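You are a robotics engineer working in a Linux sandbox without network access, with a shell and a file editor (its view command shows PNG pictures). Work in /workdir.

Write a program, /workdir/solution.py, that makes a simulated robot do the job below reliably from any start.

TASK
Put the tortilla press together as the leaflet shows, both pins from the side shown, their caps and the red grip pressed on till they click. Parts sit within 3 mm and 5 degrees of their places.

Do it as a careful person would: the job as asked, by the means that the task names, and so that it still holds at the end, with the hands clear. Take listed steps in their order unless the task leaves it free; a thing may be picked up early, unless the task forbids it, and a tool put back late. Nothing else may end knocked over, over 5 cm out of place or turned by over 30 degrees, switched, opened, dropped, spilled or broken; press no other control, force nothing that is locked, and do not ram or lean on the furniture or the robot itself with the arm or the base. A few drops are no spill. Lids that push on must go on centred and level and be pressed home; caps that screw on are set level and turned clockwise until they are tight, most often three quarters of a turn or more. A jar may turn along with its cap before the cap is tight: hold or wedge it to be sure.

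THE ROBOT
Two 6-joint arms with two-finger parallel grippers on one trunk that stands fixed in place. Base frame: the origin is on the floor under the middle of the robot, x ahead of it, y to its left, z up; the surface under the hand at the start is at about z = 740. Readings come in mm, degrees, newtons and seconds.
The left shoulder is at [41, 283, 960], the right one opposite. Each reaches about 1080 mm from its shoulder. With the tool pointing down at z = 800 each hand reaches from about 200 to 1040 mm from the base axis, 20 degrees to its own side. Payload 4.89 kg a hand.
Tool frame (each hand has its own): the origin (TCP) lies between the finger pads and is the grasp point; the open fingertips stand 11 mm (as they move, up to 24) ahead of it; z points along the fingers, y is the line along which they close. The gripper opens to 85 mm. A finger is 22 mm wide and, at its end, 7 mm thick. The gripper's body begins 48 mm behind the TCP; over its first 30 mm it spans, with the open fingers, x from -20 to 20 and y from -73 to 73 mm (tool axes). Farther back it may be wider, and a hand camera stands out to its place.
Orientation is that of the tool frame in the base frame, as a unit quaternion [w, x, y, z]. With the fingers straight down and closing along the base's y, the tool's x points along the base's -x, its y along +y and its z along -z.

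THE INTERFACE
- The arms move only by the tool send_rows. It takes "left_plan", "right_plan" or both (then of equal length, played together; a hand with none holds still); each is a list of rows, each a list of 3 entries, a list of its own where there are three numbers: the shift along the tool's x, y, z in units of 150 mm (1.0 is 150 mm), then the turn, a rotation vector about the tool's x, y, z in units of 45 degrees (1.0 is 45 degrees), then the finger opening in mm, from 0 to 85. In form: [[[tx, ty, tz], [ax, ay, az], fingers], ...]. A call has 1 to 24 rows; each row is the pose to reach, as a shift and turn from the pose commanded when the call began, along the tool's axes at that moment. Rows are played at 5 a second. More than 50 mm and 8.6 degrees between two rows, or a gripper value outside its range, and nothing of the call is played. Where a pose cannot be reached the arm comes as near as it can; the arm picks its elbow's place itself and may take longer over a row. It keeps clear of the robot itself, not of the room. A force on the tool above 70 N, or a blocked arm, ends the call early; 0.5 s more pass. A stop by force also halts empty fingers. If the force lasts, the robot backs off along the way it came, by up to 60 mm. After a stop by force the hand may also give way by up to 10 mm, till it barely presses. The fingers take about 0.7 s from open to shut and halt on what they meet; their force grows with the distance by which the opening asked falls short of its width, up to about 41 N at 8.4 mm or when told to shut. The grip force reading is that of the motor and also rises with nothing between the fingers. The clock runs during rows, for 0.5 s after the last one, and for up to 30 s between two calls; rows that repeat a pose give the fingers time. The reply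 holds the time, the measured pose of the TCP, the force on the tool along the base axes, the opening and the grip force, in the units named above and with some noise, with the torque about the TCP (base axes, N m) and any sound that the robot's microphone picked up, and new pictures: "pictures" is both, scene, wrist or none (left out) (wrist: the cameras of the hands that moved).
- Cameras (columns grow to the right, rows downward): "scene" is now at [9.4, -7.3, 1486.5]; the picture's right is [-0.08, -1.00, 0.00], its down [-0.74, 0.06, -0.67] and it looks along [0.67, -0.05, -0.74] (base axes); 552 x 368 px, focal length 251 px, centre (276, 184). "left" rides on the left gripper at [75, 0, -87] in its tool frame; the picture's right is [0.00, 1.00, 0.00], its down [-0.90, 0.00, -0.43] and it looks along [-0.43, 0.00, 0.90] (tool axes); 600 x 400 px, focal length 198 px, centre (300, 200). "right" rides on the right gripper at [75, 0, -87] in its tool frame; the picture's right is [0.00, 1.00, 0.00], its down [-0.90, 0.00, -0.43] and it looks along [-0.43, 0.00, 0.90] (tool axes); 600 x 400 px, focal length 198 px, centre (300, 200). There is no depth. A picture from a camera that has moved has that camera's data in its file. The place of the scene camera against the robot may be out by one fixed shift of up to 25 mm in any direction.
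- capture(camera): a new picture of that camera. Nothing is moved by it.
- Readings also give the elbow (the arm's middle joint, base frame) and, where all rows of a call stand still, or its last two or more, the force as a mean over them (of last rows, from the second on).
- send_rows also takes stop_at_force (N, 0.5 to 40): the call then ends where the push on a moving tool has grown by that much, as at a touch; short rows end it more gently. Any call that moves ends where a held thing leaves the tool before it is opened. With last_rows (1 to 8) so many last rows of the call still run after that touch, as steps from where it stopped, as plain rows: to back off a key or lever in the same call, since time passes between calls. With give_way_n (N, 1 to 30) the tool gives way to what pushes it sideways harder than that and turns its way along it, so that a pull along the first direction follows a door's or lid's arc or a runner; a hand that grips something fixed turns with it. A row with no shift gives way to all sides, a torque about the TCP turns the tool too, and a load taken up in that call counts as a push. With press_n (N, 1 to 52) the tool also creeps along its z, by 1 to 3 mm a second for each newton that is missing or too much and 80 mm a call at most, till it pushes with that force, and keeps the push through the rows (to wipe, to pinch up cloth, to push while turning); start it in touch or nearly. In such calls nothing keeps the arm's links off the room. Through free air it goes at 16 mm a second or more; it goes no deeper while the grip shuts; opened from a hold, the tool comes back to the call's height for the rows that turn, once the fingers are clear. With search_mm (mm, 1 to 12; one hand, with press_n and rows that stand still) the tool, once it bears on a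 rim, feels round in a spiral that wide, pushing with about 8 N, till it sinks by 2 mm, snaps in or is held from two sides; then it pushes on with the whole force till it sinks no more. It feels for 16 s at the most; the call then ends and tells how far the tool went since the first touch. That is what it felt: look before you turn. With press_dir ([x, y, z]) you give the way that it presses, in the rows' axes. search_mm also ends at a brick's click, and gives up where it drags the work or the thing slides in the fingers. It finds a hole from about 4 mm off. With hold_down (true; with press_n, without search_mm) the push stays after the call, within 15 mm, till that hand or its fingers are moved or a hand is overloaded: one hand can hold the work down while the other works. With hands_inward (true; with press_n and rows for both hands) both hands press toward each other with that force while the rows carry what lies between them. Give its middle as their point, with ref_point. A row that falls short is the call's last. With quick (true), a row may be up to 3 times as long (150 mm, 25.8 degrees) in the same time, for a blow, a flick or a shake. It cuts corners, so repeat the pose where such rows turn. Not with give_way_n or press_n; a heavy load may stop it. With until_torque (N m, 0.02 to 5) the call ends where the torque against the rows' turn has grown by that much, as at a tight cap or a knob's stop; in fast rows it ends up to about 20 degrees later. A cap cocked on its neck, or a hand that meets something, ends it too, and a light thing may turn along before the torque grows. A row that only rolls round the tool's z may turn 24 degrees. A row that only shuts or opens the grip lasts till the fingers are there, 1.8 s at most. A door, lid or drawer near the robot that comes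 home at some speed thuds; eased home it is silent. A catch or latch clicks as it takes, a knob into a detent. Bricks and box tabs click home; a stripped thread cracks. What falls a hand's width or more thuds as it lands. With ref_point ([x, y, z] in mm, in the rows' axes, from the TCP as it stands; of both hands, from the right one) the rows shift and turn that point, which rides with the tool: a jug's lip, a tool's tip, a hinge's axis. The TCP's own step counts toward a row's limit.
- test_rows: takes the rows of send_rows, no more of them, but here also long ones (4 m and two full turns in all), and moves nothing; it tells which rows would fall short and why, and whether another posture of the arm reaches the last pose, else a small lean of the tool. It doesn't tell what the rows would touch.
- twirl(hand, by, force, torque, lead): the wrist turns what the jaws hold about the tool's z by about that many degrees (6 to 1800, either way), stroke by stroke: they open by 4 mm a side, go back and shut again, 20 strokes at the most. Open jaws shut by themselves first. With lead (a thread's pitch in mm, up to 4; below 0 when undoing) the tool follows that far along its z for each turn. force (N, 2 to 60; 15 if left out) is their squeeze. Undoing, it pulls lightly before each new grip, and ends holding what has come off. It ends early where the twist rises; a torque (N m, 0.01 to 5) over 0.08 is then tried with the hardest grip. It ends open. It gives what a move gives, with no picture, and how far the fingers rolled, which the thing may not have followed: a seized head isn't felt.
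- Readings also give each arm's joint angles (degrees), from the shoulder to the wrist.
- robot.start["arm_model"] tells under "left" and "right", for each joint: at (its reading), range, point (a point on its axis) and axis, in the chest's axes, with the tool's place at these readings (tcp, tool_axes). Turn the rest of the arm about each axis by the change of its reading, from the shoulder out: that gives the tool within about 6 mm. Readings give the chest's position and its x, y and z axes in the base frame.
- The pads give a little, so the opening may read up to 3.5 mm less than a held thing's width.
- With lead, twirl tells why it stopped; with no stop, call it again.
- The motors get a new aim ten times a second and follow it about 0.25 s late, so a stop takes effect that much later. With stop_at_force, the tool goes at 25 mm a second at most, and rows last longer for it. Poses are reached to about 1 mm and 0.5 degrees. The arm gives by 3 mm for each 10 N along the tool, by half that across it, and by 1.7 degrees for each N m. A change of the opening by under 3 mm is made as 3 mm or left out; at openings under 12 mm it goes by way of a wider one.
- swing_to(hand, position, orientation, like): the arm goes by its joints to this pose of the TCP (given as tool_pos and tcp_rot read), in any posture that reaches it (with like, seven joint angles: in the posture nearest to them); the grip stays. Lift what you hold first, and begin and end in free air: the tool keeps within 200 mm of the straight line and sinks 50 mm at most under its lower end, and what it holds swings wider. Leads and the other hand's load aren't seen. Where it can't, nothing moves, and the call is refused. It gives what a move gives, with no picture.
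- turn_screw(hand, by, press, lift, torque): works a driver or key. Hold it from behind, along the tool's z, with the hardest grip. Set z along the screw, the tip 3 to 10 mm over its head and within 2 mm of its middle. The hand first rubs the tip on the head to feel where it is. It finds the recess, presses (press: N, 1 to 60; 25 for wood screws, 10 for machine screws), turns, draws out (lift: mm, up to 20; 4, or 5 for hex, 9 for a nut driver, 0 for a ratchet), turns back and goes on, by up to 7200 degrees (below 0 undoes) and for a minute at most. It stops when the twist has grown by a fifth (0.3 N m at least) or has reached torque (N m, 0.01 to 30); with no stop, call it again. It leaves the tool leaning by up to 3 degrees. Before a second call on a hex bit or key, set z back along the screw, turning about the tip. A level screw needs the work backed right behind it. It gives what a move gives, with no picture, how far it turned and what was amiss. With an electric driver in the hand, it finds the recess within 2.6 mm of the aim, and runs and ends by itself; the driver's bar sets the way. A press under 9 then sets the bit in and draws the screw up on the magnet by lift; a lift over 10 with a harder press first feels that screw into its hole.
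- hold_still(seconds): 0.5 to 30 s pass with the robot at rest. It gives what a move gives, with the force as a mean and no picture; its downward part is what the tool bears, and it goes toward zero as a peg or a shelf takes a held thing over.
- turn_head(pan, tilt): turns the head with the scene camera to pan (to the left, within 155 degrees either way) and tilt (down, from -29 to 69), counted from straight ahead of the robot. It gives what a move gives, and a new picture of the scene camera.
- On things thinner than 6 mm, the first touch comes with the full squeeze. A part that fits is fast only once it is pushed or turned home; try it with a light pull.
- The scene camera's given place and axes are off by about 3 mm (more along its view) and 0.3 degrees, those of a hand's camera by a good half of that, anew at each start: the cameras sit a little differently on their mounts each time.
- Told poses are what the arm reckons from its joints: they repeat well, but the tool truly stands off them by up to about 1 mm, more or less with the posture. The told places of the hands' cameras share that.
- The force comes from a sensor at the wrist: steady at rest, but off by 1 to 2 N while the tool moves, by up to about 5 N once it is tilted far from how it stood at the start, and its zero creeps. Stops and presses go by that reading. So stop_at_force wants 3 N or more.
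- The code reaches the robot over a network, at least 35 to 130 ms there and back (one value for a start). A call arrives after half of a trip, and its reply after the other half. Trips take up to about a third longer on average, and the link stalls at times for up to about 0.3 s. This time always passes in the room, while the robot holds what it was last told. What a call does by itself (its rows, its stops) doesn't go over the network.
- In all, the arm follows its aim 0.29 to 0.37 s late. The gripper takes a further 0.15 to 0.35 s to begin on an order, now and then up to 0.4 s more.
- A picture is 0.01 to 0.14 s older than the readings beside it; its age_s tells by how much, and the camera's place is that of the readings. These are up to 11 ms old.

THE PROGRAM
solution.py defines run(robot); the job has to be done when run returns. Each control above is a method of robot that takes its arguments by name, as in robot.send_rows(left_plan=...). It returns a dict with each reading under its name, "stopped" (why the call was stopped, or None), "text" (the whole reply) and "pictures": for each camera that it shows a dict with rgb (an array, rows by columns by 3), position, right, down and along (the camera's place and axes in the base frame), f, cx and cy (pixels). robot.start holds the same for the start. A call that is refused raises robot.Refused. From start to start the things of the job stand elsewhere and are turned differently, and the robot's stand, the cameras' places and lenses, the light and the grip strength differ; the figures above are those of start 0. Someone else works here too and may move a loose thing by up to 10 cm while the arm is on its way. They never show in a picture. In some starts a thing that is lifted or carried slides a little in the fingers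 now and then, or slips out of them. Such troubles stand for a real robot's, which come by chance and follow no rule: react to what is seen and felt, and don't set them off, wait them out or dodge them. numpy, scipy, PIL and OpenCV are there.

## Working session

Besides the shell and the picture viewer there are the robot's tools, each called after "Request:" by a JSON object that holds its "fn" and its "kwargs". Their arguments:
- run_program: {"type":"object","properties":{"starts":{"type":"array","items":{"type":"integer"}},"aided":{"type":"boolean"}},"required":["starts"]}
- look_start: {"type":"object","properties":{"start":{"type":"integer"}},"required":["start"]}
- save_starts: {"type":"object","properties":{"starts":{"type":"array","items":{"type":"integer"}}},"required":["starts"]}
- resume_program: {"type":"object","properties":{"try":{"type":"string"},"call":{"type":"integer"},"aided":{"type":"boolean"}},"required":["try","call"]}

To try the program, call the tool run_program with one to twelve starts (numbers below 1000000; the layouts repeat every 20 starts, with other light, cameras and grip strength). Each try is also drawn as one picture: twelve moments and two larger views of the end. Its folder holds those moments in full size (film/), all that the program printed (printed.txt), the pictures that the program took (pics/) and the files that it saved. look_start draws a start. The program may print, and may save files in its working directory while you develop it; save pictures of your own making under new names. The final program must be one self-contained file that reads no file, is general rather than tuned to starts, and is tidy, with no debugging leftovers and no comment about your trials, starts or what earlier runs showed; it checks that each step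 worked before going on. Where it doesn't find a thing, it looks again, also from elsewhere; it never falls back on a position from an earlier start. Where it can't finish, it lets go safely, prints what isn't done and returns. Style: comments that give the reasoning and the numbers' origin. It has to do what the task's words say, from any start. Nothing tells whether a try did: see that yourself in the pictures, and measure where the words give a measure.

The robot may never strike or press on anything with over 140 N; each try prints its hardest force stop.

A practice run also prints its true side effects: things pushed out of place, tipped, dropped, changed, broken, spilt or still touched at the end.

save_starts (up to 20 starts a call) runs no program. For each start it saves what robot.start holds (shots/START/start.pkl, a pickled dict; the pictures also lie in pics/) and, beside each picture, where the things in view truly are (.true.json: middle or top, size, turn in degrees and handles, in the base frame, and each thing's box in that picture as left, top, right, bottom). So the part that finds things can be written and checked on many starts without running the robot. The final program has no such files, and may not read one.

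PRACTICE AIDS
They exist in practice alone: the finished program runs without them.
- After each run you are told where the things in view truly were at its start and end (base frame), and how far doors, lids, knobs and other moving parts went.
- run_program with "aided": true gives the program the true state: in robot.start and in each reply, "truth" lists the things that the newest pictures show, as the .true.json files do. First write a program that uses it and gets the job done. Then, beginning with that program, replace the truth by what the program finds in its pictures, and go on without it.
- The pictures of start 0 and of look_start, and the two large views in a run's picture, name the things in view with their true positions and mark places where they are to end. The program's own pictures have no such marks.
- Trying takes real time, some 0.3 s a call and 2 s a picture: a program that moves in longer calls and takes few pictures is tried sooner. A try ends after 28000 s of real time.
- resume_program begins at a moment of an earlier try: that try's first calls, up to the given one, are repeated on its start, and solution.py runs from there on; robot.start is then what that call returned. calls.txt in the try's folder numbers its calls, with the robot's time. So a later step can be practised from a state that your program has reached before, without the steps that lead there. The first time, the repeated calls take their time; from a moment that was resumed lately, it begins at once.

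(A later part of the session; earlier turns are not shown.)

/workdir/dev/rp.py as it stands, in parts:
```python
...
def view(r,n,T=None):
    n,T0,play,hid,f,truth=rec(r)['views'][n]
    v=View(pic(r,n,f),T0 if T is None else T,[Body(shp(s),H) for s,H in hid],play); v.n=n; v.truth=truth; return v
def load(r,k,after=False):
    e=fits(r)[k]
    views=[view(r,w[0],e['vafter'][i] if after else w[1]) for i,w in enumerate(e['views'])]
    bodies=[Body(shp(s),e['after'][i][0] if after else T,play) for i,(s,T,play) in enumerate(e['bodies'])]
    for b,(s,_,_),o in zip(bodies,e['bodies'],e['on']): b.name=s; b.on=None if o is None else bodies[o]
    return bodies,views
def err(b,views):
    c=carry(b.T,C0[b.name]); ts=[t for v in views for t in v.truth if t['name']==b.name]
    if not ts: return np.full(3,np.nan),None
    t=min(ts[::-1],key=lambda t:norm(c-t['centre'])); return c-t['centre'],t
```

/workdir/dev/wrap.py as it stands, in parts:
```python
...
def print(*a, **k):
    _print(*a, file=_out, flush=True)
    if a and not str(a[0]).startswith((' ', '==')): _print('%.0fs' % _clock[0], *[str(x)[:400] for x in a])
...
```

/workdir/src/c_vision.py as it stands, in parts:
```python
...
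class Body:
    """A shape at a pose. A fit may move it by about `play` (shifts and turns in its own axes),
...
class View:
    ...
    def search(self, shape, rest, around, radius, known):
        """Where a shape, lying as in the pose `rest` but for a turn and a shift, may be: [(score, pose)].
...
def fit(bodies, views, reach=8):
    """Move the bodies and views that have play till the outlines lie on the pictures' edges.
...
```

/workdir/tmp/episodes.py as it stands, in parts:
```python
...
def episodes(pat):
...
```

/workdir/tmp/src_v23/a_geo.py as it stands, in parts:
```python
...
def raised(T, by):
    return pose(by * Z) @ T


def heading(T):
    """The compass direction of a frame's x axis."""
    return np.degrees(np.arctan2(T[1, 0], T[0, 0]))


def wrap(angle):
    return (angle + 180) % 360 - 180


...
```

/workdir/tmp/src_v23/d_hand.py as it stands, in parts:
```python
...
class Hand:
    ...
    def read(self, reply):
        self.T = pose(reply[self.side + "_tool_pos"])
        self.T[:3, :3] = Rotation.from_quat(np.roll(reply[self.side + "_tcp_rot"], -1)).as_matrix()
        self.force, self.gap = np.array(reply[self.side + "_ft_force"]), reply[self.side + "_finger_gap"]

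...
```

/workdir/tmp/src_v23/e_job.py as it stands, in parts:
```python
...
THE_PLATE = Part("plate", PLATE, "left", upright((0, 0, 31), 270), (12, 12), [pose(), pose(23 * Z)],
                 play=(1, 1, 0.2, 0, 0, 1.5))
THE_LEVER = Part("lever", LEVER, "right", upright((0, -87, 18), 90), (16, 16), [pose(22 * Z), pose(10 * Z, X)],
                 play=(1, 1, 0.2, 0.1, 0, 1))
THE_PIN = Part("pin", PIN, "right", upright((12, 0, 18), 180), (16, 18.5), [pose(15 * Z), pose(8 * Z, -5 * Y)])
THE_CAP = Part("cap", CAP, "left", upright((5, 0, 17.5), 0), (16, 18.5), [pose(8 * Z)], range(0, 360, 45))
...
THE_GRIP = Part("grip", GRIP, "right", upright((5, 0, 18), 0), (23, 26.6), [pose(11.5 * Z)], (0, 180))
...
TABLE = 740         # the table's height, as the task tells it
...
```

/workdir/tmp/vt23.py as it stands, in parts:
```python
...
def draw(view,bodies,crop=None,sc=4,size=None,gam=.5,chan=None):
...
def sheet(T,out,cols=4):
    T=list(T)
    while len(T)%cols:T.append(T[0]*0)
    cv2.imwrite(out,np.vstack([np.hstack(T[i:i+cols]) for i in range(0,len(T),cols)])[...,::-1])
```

```bash
cd /workdir && cat > tmp/loose.py <<'E'
exec(open("/workdir/tmp/episodes.py").read().split("if __name__")[0])
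import time
P={'press plate':THE_PLATE,'press lever':THE_LEVER,'hinge pin':THE_PIN,'pin cap':THE_CAP,'lever grip':THE_GRIP}
CASES=[('23.41',34,40,'press plate'),('23.44',31,38,'press plate'),('23.45',34,46,'press plate'),('23.46',42,60,'press plate'),('23.48',46,62,'press plate'),('23.48',68,115,'press plate'),('23.50',38,48,'press plate'),('23.51',24,30,'press plate'),
('23.44',90,227,'press lever'),('23.43',137,301,'lever grip'),('23.43',188,399,'lever grip'),('23.47',108,298,'lever grip'),('23.47',139,350,'lever grip'),('23.47',96,283,'lever grip')]
def setup(r,n,k,name):
    b,iv=load(r,k,True)
    known=[Body(x.shape,x.T) for x in b if x.match>(.6 if x.name=='press plate' else .3) and x.name!=name]
    return known,[view(r,n)]+iv
def lay(part,T,views,known,play,reach):
    b=Body(part.shape,T,play); fit([b,*known],[copy.copy(v) for v in views],reach); return b
def tell(b,name,views):
    b.name=name; e,t=err(b,views[:1])
    return 'm %.2f e %s dyaw %.0f tilt %.0f/%d'%(b.match,e.round(0),wrap(heading(b.T)-t['yaw']),np.degrees(np.arccos(b.T[2,2])),t['tilt'])
if __name__=='__main__':
  for r,n,k,name in CASES[int(sys.argv[1]):int(sys.argv[2])]:
    known,views=setup(r,n,k,name); part=P[name]; views=views[:2]
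    t=[t for t in views[0].truth if t['name']==name][0]; print(r,n,name,t['centre'],t['yaw'],t['tilt'])
    for lift in (0,15,30,45):
        t0=time.time(); f=views[0].search(part.shape,raised(part.rests[0],TABLE+lift),np.array(t['centre']),110,known); t1=time.time()
        for s,T in f[:2]:
            b=lay(part,T,views,known,(10,10,10,10,10,10),12)
            print('   lift',lift,'score %.2f dyaw %.0f'%(s,wrap(heading(T)-t['yaw'])),tell(b,name,views),'%.1f %.1f'%(t1-t0,time.time()-t1))
E
python tmp/loose.py 0 14
```

```text
23.41 34 press plate [620.0, 101.0, 767.0] 0.0 8
   lift 0 score 0.62 dyaw -154 m 0.67 e [-7. 23. -2.] dyaw -147 tilt 9/8 0.2 0.1
   lift 15 score 0.83 dyaw 5 m 0.80 e [-0. -0.  1.] dyaw -1 tilt 9/8 0.2 0.1
   lift 30 score 0.73 dyaw 5 m 0.80 e [-0. -0.  1.] dyaw -1 tilt 9/8 0.2 0.1
   lift 45 score 0.62 dyaw 5 m 0.80 e [-0. -0.  1.] dyaw -1 tilt 9/8 0.2 0.1
23.44 31 press plate [503.0, 37.0, 776.0] -124.0 0
   lift 0 score 0.46 dyaw 101 m 0.76 e [  9. -19.   0.] dyaw 110 tilt 1/0 0.2 0.1
   lift 15 score 0.65 dyaw -2 m 0.90 e [1. 0. 1.] dyaw -0 tilt 1/0 0.2 0.1
   lift 30 score 0.86 dyaw -2 m 0.90 e [1. 0. 1.] dyaw -0 tilt 1/0 0.2 0.1
   lift 45 score 0.75 dyaw -2 m 0.90 e [1. 1. 1.] dyaw -0 tilt 0/0 0.2 0.1
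23.45 34 press plate [549.0, -14.0, 799.0] -95.0 15
   lift 0 score 0.38 dyaw -64 m 0.14 e [53. -3. -2.] dyaw -57 tilt 18/15 0.2 0.1
   lift 15 score 0.42 dyaw 72 m 0.78 e [ 11. -14.   1.] dyaw 82 tilt 15/15 0.2 0.1
   lift 30 score 0.47 dyaw -64 m 0.77 e [11. 12.  2.] dyaw -71 tilt 15/15 0.2 0.1
   lift 45 score 0.66 dyaw -31 m 0.75 e [ 4.  8. -0.] dyaw -37 tilt 15/15 0.2 0.1
23.46 42 press plate [559.0, 154.0, 771.0] -121.0 12
   lift 0 score 0.59 dyaw -29 m 0.71 e [ 5.  4. -1.] dyaw -29 tilt 13/12 0.2 0.1
   lift 15 score 0.78 dyaw -5 m 0.88 e [ 1. -0. -0.] dyaw 0 tilt 13/12 0.2 0.1
   lift 30 score 0.72 dyaw -1 m 0.88 e [ 1. -0. -0.] dyaw 0 tilt 13/12 0.2 0.1
   lift 45 score 0.64 dyaw -15 m 0.19 e [-17. -13.   7.] dyaw -13 tilt 7/12 0.2 0.1
23.48 46 press plate [517.0, 104.0, 773.0] -67.0 13
   lift 0 score 0.57 dyaw -92 m 0.75 e [ 9. 17. -4.] dyaw -97 tilt 14/13 0.2 0.1
   lift 15 score 0.72 dyaw -69 m 0.72 e [ 3. 14. -3.] dyaw -68 tilt 14/13 0.2 0.1
   lift 30 score 0.74 dyaw -8 m 0.87 e [0. 0. 1.] dyaw 0 tilt 13/13 0.2 0.1
   lift 45 score 0.67 dyaw 16 m 0.18 e [-15. -22.  18.] dyaw 15 tilt 4/13 0.2 0.1
23.48 68 press plate [492.0, 98.0, 767.0] -82.0 10
   lift 0 score 0.60 dyaw -72 m 0.74 e [ 8. 14. -2.] dyaw -74 tilt 10/10 0.2 0.1
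   lift 15 score 0.80 dyaw -2 m 0.87 e [0. 1. 1.] dyaw 1 tilt 10/10 0.2 0.1
   lift 30 score 0.74 dyaw -7 m 0.87 e [0. 1. 1.] dyaw 1 tilt 10/10 0.2 0.1
   lift 45 score 0.66 dyaw -166 m 0.18 e [  1. -13.  20.] dyaw -159 tilt 15/10 0.2 0.1
23.50 38 press plate [643.0, 131.0, 767.0] -67.0 8
   lift 0 score 0.72 dyaw -87 m 0.68 e [ 7. 17. -0.] dyaw -84 tilt 9/8 0.2 0.1
   lift 15 score 0.82 dyaw -22 m 0.70 e [0. 6. 1.] dyaw -21 tilt 9/8 0.2 0.1
   lift 30 score 0.71 dyaw -22 m 0.70 e [0. 6. 2.] dyaw -21 tilt 9/8 0.2 0.1
   lift 45 score 0.60 dyaw -78 m 0.59 e [ 7. 18. -1.] dyaw -84 tilt 9/8 0.2 0.1
23.51 24 press plate [565.0, 147.0, 767.0] -131.0 11
   lift 0 score 0.62 dyaw -23 m 0.73 e [6. 4. 1.] dyaw -23 tilt 11/11 0.2 0.1
   lift 15 score 0.84 dyaw 0 m 0.89 e [2. 0. 1.] dyaw 1 tilt 11/11 0.2 0.1
   lift 30 score 0.75 dyaw 0 m 0.89 e [2. 0. 2.] dyaw 1 tilt 11/11 0.2 0.1
   lift 45 score 0.64 dyaw -9 m 0.38 e [-3. -2.  1.] dyaw -4 tilt 9/11 0.2 0.1
23.44 90 press lever [538.0, -73.0, 778.0] -107.0 84
   lift 0 score 0.35 dyaw 2 m 0.33 e [ 0. -0. -0.] dyaw -1 tilt 9/84 0.2 0.0
   lift 15 score 0.33 dyaw 6 m 0.23 e [-2. -1. -4.] dyaw 1 tilt 3/84 0.2 0.0
   lift 30 score 0.33 dyaw 176 m 0.21 e [-14.   7.   4.] dyaw 177 tilt 30/84 0.2 0.1
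   lift 45 score 0.32 dyaw 176 m 0.20 e [-14.   7.   4.] dyaw 176 tilt 29/84 0.2 0.1
23.43 137 lever grip [413.0, 2.0, 773.0] 114.0 142
   lift 0 score 0.57 dyaw -114 m 0.32 e [ 11.   2. -15.] dyaw -108 tilt 3/142 0.1 0.0
   lift 0 score 0.23 dyaw -114 m 0.00 e [102.  94. -22.] dyaw -114 tilt 0/142 0.1 0.0
   lift 15 score 0.69 dyaw 72 m 0.35 e [ 7.  1. -9.] dyaw 73 tilt 3/142 0.1 0.0
   lift 15 score 0.21 dyaw 134 m 0.00 e [ 86. 107.  -6.] dyaw 134 tilt 0/142 0.1 0.0
   lift 30 score 0.73 dyaw 72 m 0.32 e [ 4. -0.  0.] dyaw 73 tilt 6/142 0.2 0.0
   lift 30 score 0.22 dyaw -52 m 0.00 e [75. 99.  8.] dyaw -52 tilt 0/142 0.2 0.0
   lift 45 score 0.69 dyaw 72 m 0.31 e [ 2. -3. 21.] dyaw 73 tilt 3/142 0.2 0.0
   lift 45 score 0.22 dyaw -52 m 0.00 e [67. 92. 24.] dyaw -52 tilt 0/142 0.2 0.1
23.43 188 lever grip [492.0, -64.0, 796.0] 78.0 99
   lift 0 score 0.45 dyaw -78 m 0.88 e [ 2.  0. -3.] dyaw -90 tilt 22/99 0.1 0.0
   lift 0 score 0.21 dyaw -78 m 0.00 e [110.  72. -44.] dyaw -78 tilt 0/99 0.1 0.0
   lift 15 score 0.49 dyaw -78 m 0.88 e [ 2.  0. -3.] dyaw -90 tilt 21/99 0.1 0.0
   lift 15 score 0.22 dyaw -78 m 0.00 e [104.  66. -30.] dyaw -78 tilt 0/99 0.1 0.1
   lift 30 score 0.57 dyaw 96 m 0.94 e [ 1.  0. -3.] dyaw 91 tilt 22/99 0.1 0.0
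   lift 30 score 0.20 dyaw -78 m 0.00 e [ 90.  60. -14.] dyaw -78 tilt 0/99 0.1 0.1
   lift 45 score 0.70 dyaw 96 m 0.94 e [ 1.  0. -2.] dyaw 91 tilt 22/99 0.1 0.0
   lift 45 score 0.18 dyaw -78 m 0.00 e [81. 53.  0.] dyaw -78 tilt 0/99 0.1 0.1
23.47 108 lever grip [363.0, -7.0, 774.0] -115.0 145
   lift 0 score 0.58 dyaw -59 m 0.27 e [ 10.   3. -15.] dyaw -60 tilt 5/145 0.1 0.0
   lift 0 score 0.25 dyaw 115 m 0.00 e [103.  90. -22.] dyaw 115 tilt 0/145 0.1 0.0
   lift 15 score 0.70 dyaw -59 m 0.28 e [  7.   2. -10.] dyaw -60 tilt 3/145 0.1 0.0
   lift 15 score 0.24 dyaw -59 m 0.00 e [93. 85. -8.] dyaw -59 tilt 0/145 0.1 0.0
   lift 30 score 0.74 dyaw -59 m 0.23 e [ 5.  1. -1.] dyaw -62 tilt 7/145 0.1 0.0
   lift 30 score 0.24 dyaw -59 m 0.00 e [83. 79.  8.] dyaw -59 tilt 0/145 0.1 0.0
   lift 45 score 0.69 dyaw -59 m 0.38 e [-9. -2. 19.] dyaw -61 tilt 10/145 0.1 0.0
   lift 45 score 0.23 dyaw 3 m 0.00 e [62. 89. 22.] dyaw 3 tilt 0/145 0.1 0.0
23.47 139 lever grip [460.0, -20.0, 795.0] 178.0 105
   lift 0 score 0.47 dyaw -178 m 0.82 e [ 1. -0. -0.] dyaw 174 tilt 17/105 0.1 0.0
   lift 0 score 0.23 dyaw -4 m 0.00 e [104. -84. -44.] dyaw -4 tilt 0/105 0.1 0.0
   lift 15 score 0.49 dyaw -4 m 0.91 e [0. 0. 0.] dyaw -6 tilt 14/105 0.1 0.0
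   lift 15 score 0.22 dyaw -4 m 0.00 e [ 94. -77. -28.] dyaw -4 tilt 0/105 0.1 0.0
   lift 30 score 0.60 dyaw -4 m 0.91 e [0. 0. 0.] dyaw -6 tilt 14/105 0.1 0.0
   lift 30 score 0.21 dyaw 170 m 0.00 e [ 86. -70. -14.] dyaw 170 tilt 0/105 0.1 0.0
   lift 45 score 0.72 dyaw -4 m 0.91 e [0. 0. 1.] dyaw -6 tilt 14/105 0.1 0.0
   lift 45 score 0.21 dyaw -66 m 0.00 e [ 63. -82.   2.] dyaw -66 tilt 0/105 0.1 0.1
23.47 96 lever grip [470.0, -216.0, 759.0] -106.0 90
   lift 0 score 0.82 dyaw -93 m 0.90 e [ 0. -1.  0.] dyaw -90 tilt 8/90 0.1 0.0
   lift 0 score 0.25 dyaw 106 m 0.00 e [102. 108.  -8.] dyaw 106 tilt 0/90 0.1 0.0
   lift 15 score 0.84 dyaw -93 m 0.90 e [ 0. -1.  0.] dyaw -90 tilt 8/90 0.1 0.0
   lift 15 score 0.25 dyaw -80 m 0.00 e [  93. -105.    8.] dyaw -80 tilt 0/90 0.1 0.0
   lift 30 score 0.75 dyaw 94 m 0.88 e [ 1. -1.  1.] dyaw 90 tilt 11/90 0.2 0.0
   lift 30 score 0.25 dyaw -80 m 0.00 e [ 84. -98.  22.] dyaw -80 tilt 0/90 0.2 0.0
   lift 45 score 0.63 dyaw 94 m 0.89 e [ 1. -1.  0.] dyaw 90 tilt 8/90 0.2 0.0
   lift 45 score 0.63 dyaw 94 m 0.89 e [ 1. -1.  0.] dyaw 90 tilt 8/90 0.2 0.1
```

```bash
cd /workdir && grep -n "inspect\|DROP\|recognise\|Looking" runs/023_start49/log.txt | sed -n '/DROP lever/,$p' | head -12 | cut -c1-200; grep -n "inspect\|DROP\|recognise\|Looking" runs/019_start31/log.txt | sed -n '/slipped/,$p' | head -32 | cut -c1-150
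cat > tmp/l2.py <<'E'
exec(open('/workdir/tmp/loose.py').read().split("if __name__=='__main__':\n  for")[0])
T_=[]
for r,n,k in (('23.44',90,227),('23.49',75,int(sys.argv[1]))):
    name='press lever'; known,views=setup(r,n,k,name); part=P[name]
    t=[t for t in views[0].truth if t['name']==name][0]; print(t['centre'],t['yaw'],t['tilt'])
    best=None
    for v in views[:2]:
      for lift in (0,15,30,45):
        for s,T in v.search(part.shape,raised(part.rests[0],TABLE+lift),np.array(t['centre']),110,known)[:2]:
            b=lay(part,T,views,known,(10,10,10,10,2,10),12); print(v.n,lift,'%.2f'%s,tell(b,name,views))
            if best is None or b.match>best.match: best=b
    T_+=[draw(v,[best]+known,size=600) for v in views]
sheet(T_,'/workdir/tmp/a.png',3)
E
```

```text
119:  DROP lever row 36 of 40 [550.9  -9.1 843.8]
120:Looking again: [test] dropped the lever.
121:  fit 219 inspect [73, 74] base 0.56 e [ 0.3  0.1 -0.3] -0.4 t0 | plate 0.85 e [0.3 1.  0.2] -1.2 t0 | pin 0.44 e [-1.2  0.8  0.7] -89.0 t90 | cap 0.94 e [-0.6  0.4 -0.2] 91.5 t90 | lever 0.03 e [
125:Looking again: the fingers met something at the plate.
126:  fit 220 inspect [79, 80] base 0.56 e [ 0.3  0.2 -0.3] -0.4 t0 | plate 0.84 e [0.3 1.  0.2] -0.9 t0 | pin 0.46 e [-1.1  0.8  0.7] -89.0 t90 | cap 0.94 e [-0.7  0.6 -0.3] 91.4 t90 | lever 0.12 e [
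129:  recognise 76 0.71 lever 0.00 e [-233.8 -476.3  -32.8] 40.8 t86
130:  recognise 78 0.79 lever 0.00 e [396.1 176.9 -32.8] -137.0 t86
131:Looking again: no lever is in sight.
132:  fit 225 inspect [85, 86] base 0.54 e [ 0.4  0.2 -0.3] -0.3 t0 | plate 0.85 e [0.4 1.2 0.2] -0.9 t0 | pin 0.42 e [-1.1  0.9  0.8] -89.0 t90 | cap 0.92 e [-0.4  0.7 -0.2] 91.6 t90 | lever 0.09 e [
135:Looking again: no lever is in sight.
136:  fit 226 inspect [91, 92] base 0.55 e [ 0.3  0.2 -0.2] -0.3 t0 | plate 0.84 e [0.3 1.1 0.3] -0.7 t0 | pin 0.43 e [-1.2  0.9  0.8] -89.0 t90 | cap 0.94 e [-0.7  0.6 -0.2] 91.5 t90 | lever 0.12 e [
139:  recognise 88 1.04 lever 0.00 e [-228.4 -424.4  -19. ] -138.9 t86
115:Looking again: the lever slipped out of the fingers.
116:  fit 185 inspect [55, 56] base 0.58 e [ 0.9  0.3 -0. ] -0.2 t0 | plate 0.87 e [0.7 0.1 0.5] -0.5 t0 | pin 0.67 e [-0.1  0.2  1. ] 84.4 t90 | cap 
119:  recognise 51 0.80 lever 0.00 e [232.7 465.   -3.8] -143.2 t93
120:  recognise 52 1.57 lever 0.00 e [ 3.   5.1 -3.8] -0.1 t93
121:  recognise 53 0.86 lever 0.00 e [238.  466.9  -3.7] -145.5 t93
122:  recognise 54 0.74 lever 0.00 e [ 307.5 -498.7   10. ] -59.7 t93
123:  recognise 57 1.61 lever 0.00 e [-0.8 -2.3 -3.7] 0.6 t93
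132:  fit 217 inspect [60, 61] base 0.59 e [0.7 0.1 0. ] -0.1 t0 | plate 0.94 e [ 0.5 -0.1  0.6] -0.4 t0 | pin 0.66 e [-0.2 -0.1  1.1] 84.3 t90 | cap 
135:  recognise 52 0.94 pin 0.00 e [13.3  1.8 -8.6] -11.4 t90
136:  recognise 54 1.20 pin 0.00 e [ 2.7  1.9 -8.5] -4.3 t90
137:  recognise 62 1.25 pin 0.00 e [ 0.7 -0.4 -0. ] -1.9 t90
146:  fit 235 inspect [66, 67] base 0.57 e [ 0.7  0.3 -0.2] -0.2 t0 | plate 0.95 e [0.6 0.3 0.3] -0.5 t0 | pin 0.69 e [-0.2  0.2  0.8] 83.4 t90 | cap 
149:  recognise 51 1.60 cap 0.00 e [-0.  -0.7 -0. ] -1.8 t90
150:  recognise 52 0.83 cap 0.00 e [ -23.1 -653.5  -25. ] -178.2 t90
151:  recognise 68 1.54 cap 0.00 e [-0.2 -0.3 -0. ] -0.8 t90
161:  fit 275 inspect [72, 73] base 0.54 e [ 1.  -0.8 -0.4] 0.0 t0 | plate 0.93 e [-0.  -0.   0.1] -0.4 t0 | pin 0.64 e [ 0.1 -0.1  0.7] 83.5 t90 | ca
173:  fit 276 inspect [74, 75] base 0.55 e [ 1.3 -0.7 -0.5] 0.0 t0 | plate 0.96 e [ 0.1 -0.   0.1] -0.4 t0 | pin 0.60 e [0.3 0.1 0.6] 82.5 t90 | cap 0
176:  recognise 52 1.74 grip 0.00 e [ 0.6 -0.6 -0.5] -0.1 t90
177:  recognise 54 1.76 grip 0.00 e [-0.2 -0.2 -0.5] 0.0 t90
178:  recognise 76 1.86 grip 0.00 e [-0.   0.3 -0.5] 0.2 t90
187:  fit 288 inspect [80, 81] base 0.52 e [ 1.1 -0.6 -0. ] -0.0 t0 | plate 0.97 e [-0.2  0.2  0.5] -0.5 t0 | pin 0.71 e [0.1 0.1 1. ] 81.5 t90 | cap 
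201:  fit 289 inspect [82, 83] base 0.54 e [ 1.1 -0.4  0. ] -0.0 t0 | plate 0.97 e [-0.2  0.3  0.5] -0.5 t0 | pin 0.69 e [0.  0.  1.1] 81.5 t90 | cap 
207:  fit 290 inspect [84, 85] base 0.53 e [ 0.9 -0.5 -0.1] 0.1 t0 | plate 0.96 e [-0.3  0.2  0.5] -0.3 t0 | pin 0.70 e [-0.1 -0.2  1. ] 81.7 t90 | ca
```

```bash
cd /workdir && python tmp/l2.py 219
```

```text
[538.0, -73.0, 778.0] -107.0 84
90 0 0.35 m 0.42 e [ 0. -1. -0.] dyaw -0 tilt 6/84
90 15 0.33 m 0.40 e [-2. -1. -2.] dyaw 0 tilt 4/84
90 30 0.33 m 0.14 e [-15.   5.   4.] dyaw 178 tilt 5/84
90 45 0.32 m 0.09 e [-15.   3.  13.] dyaw 177 tilt 2/84
88 0 0.26 m 0.34 e [22. -8. -4.] dyaw -179 tilt 4/84
88 15 0.25 m 0.26 e [-3. -2. -5.] dyaw -177 tilt 0/84
88 15 0.20 m 0.02 e [ 100. -112.  -12.] dyaw 134 tilt 3/84
88 30 0.24 m 0.14 e [-15.   5.   4.] dyaw 178 tilt 5/84
88 30 0.20 m 0.03 e [124. -85.  35.] dyaw 156 tilt 10/84
88 45 0.22 m 0.14 e [-15.   5.   5.] dyaw 178 tilt 6/84
[540.0, -44.0, 781.0] 139.0 86
75 0 0.41 m 0.38 e [ 2. -0.  5.] dyaw 120 tilt 6/86
75 15 0.41 m 0.37 e [ 2. -0.  5.] dyaw 120 tilt 5/86
75 30 0.40 m 0.37 e [ 1. -0.  5.] dyaw 120 tilt 5/86
75 45 0.38 m 0.16 e [-17.  24.  33.] dyaw 124 tilt 3/86
73 0 0.31 m 0.34 e [33. -7. -1.] dyaw -60 tilt 4/86
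73 15 0.30 m 0.35 e [33. -7. -1.] dyaw -60 tilt 4/86
73 30 0.27 m 0.37 e [ 1. -1.  4.] dyaw -59 tilt 4/86
73 45 0.24 m 0.36 e [ 1. -1.  4.] dyaw -60 tilt 4/86
```

View /workdir/tmp/a.png

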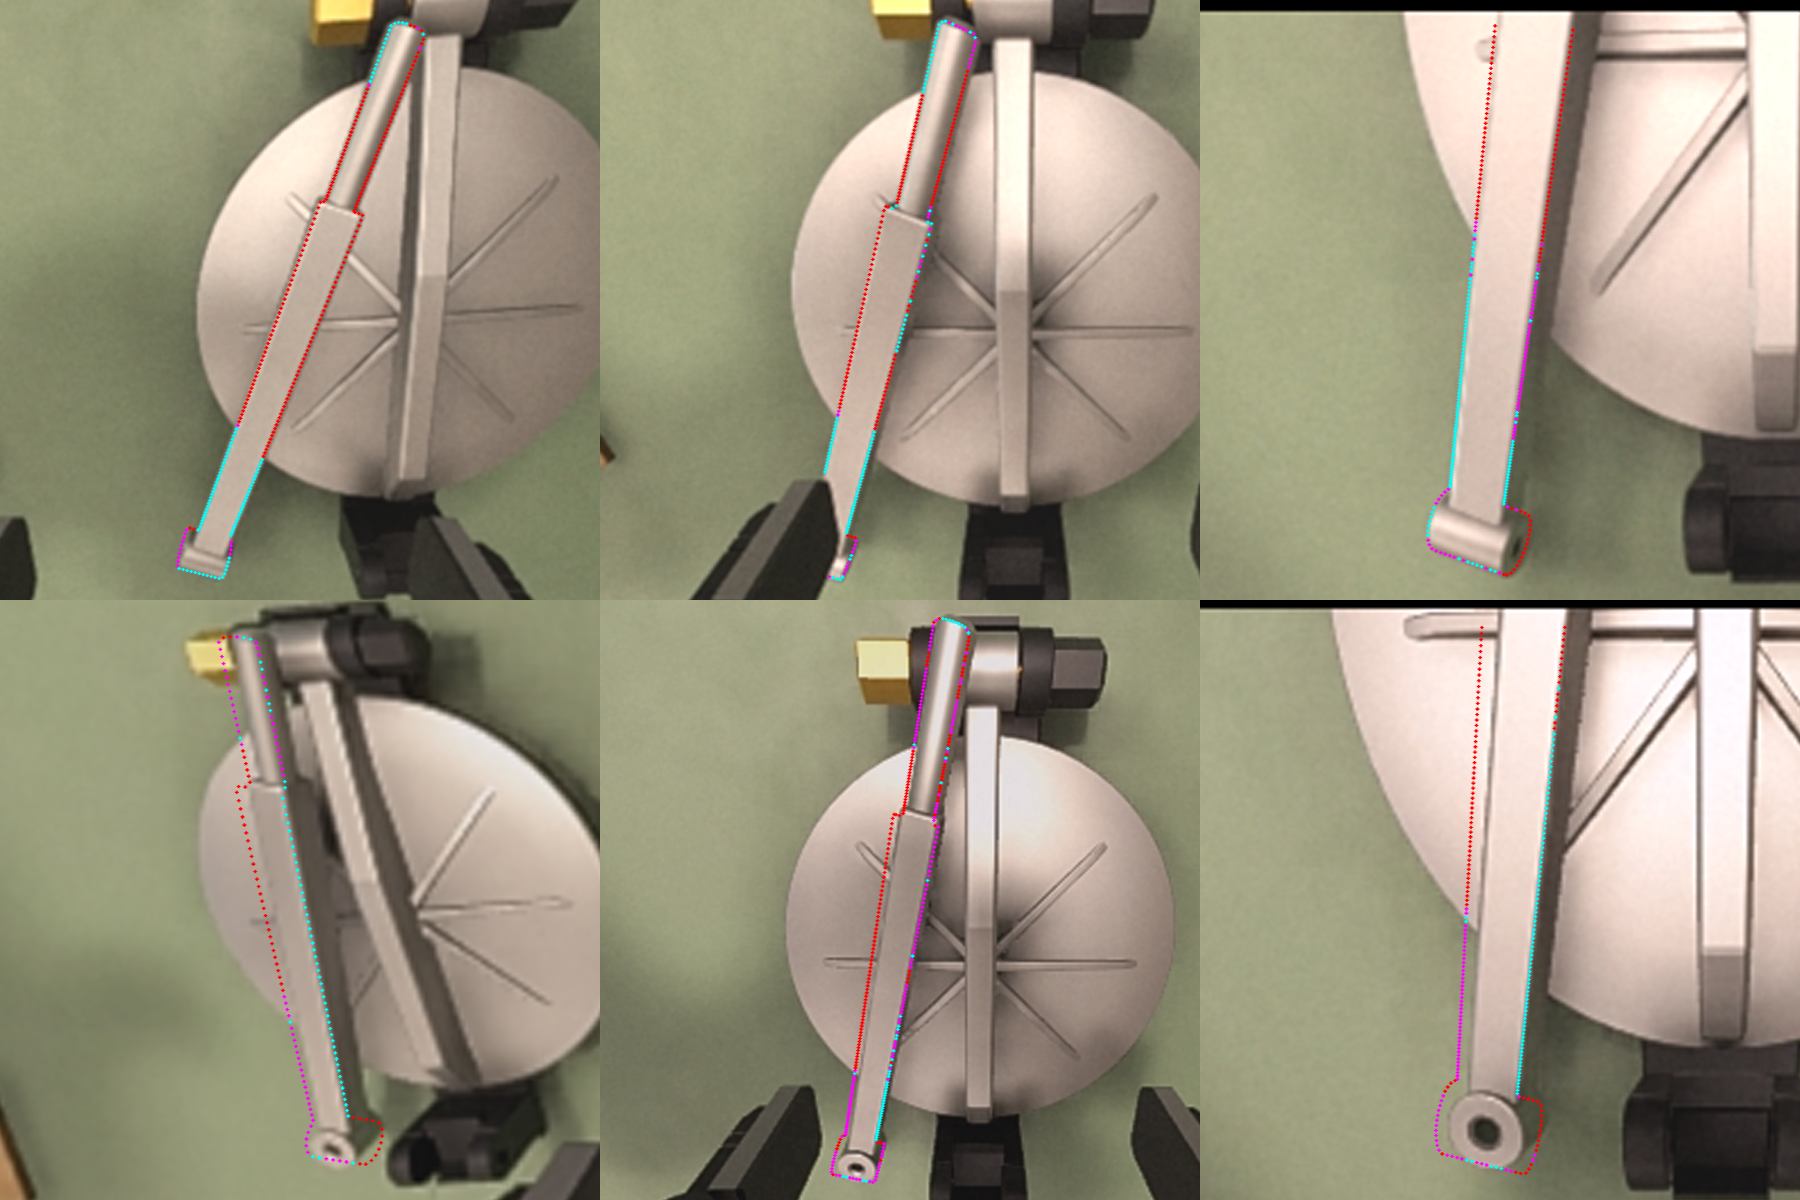

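```bash
cd /workdir && sed -i 's/    for b,(s,_,_),o in zip(bodies,e\[.bodies.\],e\[.on.\]): b.name=s;/    for b,a in zip(bodies,e["after"]): b.match=a[1]\n&/' dev/rp.py && python tmp/l2.py 219 && python tmp/loose.py 0 8 | grep -v "lift 0 "
```

```text
[538.0, -73.0, 778.0] -107.0 84
90 0 0.33 m 0.81 e [-1. -0.  0.] dyaw -0 tilt 6/84
90 15 0.30 m 0.81 e [-1. -0.  0.] dyaw -0 tilt 6/84
90 30 0.29 m 0.81 e [-1. -0.  0.] dyaw -0 tilt 6/84
90 30 0.16 m 0.04 e [ 79. 110.  13.] dyaw 79 tilt 1/84
90 45 0.26 m 0.23 e [-6. -1. 12.] dyaw -179 tilt 10/84
90 45 0.18 m 0.04 e [ 77. 110.  21.] dyaw 79 tilt 3/84
88 0 0.21 m 0.02 e [ 105. -114.  -20.] dyaw 132 tilt 2/84
88 0 0.20 m 0.81 e [-1. -0.  0.] dyaw -0 tilt 6/84
88 15 0.21 m 0.01 e [ 110. -107.   22.] dyaw 139 tilt 4/84
88 15 0.21 m 0.81 e [-1. -0.  0.] dyaw -0 tilt 6/84
88 30 0.21 m 0.02 e [106. -97.  29.] dyaw 144 tilt 4/84
88 30 0.20 m 0.46 e [-16.   5.  -1.] dyaw 179 tilt 5/84
88 45 0.19 m 0.04 e [ 87. -76.  71.] dyaw 151 tilt 21/84
88 45 0.18 m 0.47 e [-16.   5.  -0.] dyaw 179 tilt 5/84
[540.0, -44.0, 781.0] 139.0 86
75 0 0.27 m 0.31 e [ 3. -4. -7.] dyaw 123 tilt 0/86
75 15 0.27 m 0.50 e [1. 2. 2.] dyaw 121 tilt 4/86
75 30 0.27 m 0.50 e [1. 2. 2.] dyaw 121 tilt 3/86
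75 45 0.26 m 0.28 e [-8. 15. 19.] dyaw -68 tilt 11/86
73 0 0.23 m 0.30 e [ 2. -5. -7.] dyaw 124 tilt 0/86
73 15 0.21 m 0.50 e [1. 2. 2.] dyaw 121 tilt 4/86
73 30 0.21 m 0.42 e [-0.  4.  2.] dyaw -61 tilt 0/86
73 45 0.19 m 0.38 e [1. 4. 4.] dyaw -62 tilt 2/86
23.41 34 press plate [620.0, 101.0, 767.0] 0.0 8
   lift 15 score 0.83 dyaw 5 m 0.81 e [-0. -0.  1.] dyaw -1 tilt 9/8 0.2 0.2
   lift 30 score 0.73 dyaw 5 m 0.81 e [-0. -0.  1.] dyaw -1 tilt 9/8 0.2 0.2
   lift 45 score 0.62 dyaw 5 m 0.81 e [-0. -0.  1.] dyaw -1 tilt 9/8 0.2 0.2
23.44 31 press plate [503.0, 37.0, 776.0] -124.0 0
   lift 15 score 0.65 dyaw -2 m 0.89 e [1. 1. 1.] dyaw -0 tilt 1/0 0.2 0.2
   lift 30 score 0.86 dyaw -2 m 0.89 e [1. 1. 1.] dyaw -0 tilt 1/0 0.2 0.2
   lift 45 score 0.75 dyaw -2 m 0.89 e [1. 1. 1.] dyaw -0 tilt 1/0 0.2 0.2
23.45 34 press plate [549.0, -14.0, 799.0] -95.0 15
   lift 15 score 0.42 dyaw 72 m 0.78 e [ 11. -14.   1.] dyaw 82 tilt 15/15 0.2 0.2
   lift 30 score 0.47 dyaw -64 m 0.77 e [11. 12.  2.] dyaw -70 tilt 15/15 0.2 0.2
   lift 45 score 0.66 dyaw -31 m 0.76 e [ 4.  8. -0.] dyaw -36 tilt 15/15 0.2 0.2
23.46 42 press plate [559.0, 154.0, 771.0] -121.0 12
   lift 15 score 0.78 dyaw -5 m 0.88 e [ 1. -0.  0.] dyaw 0 tilt 13/12 0.2 0.2
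   lift 30 score 0.72 dyaw -1 m 0.88 e [ 1. -0.  0.] dyaw 0 tilt 13/12 0.2 0.2
   lift 45 score 0.64 dyaw -15 m 0.23 e [-18. -13.   7.] dyaw -14 tilt 9/12 0.2 0.2
23.48 46 press plate [517.0, 104.0, 773.0] -67.0 13
   lift 15 score 0.72 dyaw -69 m 0.70 e [ 3. 14. -2.] dyaw -68 tilt 14/13 0.2 0.2
   lift 30 score 0.74 dyaw -8 m 0.86 e [0. 1. 1.] dyaw 0 tilt 13/13 0.2 0.2
   lift 45 score 0.67 dyaw 16 m 0.18 e [-15. -22.  18.] dyaw 15 tilt 4/13 0.2 0.2
23.48 68 press plate [492.0, 98.0, 767.0] -82.0 10
   lift 15 score 0.80 dyaw -2 m 0.85 e [0. 1. 1.] dyaw 1 tilt 10/10 0.2 0.2
   lift 30 score 0.74 dyaw -7 m 0.85 e [0. 1. 1.] dyaw 1 tilt 10/10 0.2 0.2
   lift 45 score 0.66 dyaw -166 m 0.22 e [  1. -12.  20.] dyaw -160 tilt 14/10 0.2 0.2
23.50 38 press plate [643.0, 131.0, 767.0] -67.0 8
   lift 15 score 0.82 dyaw -22 m 0.70 e [0. 6. 2.] dyaw -21 tilt 9/8 0.2 0.2
   lift 30 score 0.71 dyaw -22 m 0.70 e [0. 6. 2.] dyaw -21 tilt 9/8 0.2 0.2
   lift 45 score 0.60 dyaw -78 m 0.65 e [ 7. 18. -0.] dyaw -85 tilt 9/8 0.2 0.2
23.51 24 press plate [565.0, 147.0, 767.0] -131.0 11
   lift 15 score 0.84 dyaw 0 m 0.89 e [2. 0. 1.] dyaw 1 tilt 11/11 0.2 0.2
   lift 30 score 0.75 dyaw 0 m 0.89 e [2. 0. 1.] dyaw 1 tilt 11/11 0.2 0.2
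   lift 45 score 0.64 dyaw -9 m 0.64 e [ 1. -0.  1.] dyaw -0 tilt 10/11 0.2 0.2
```

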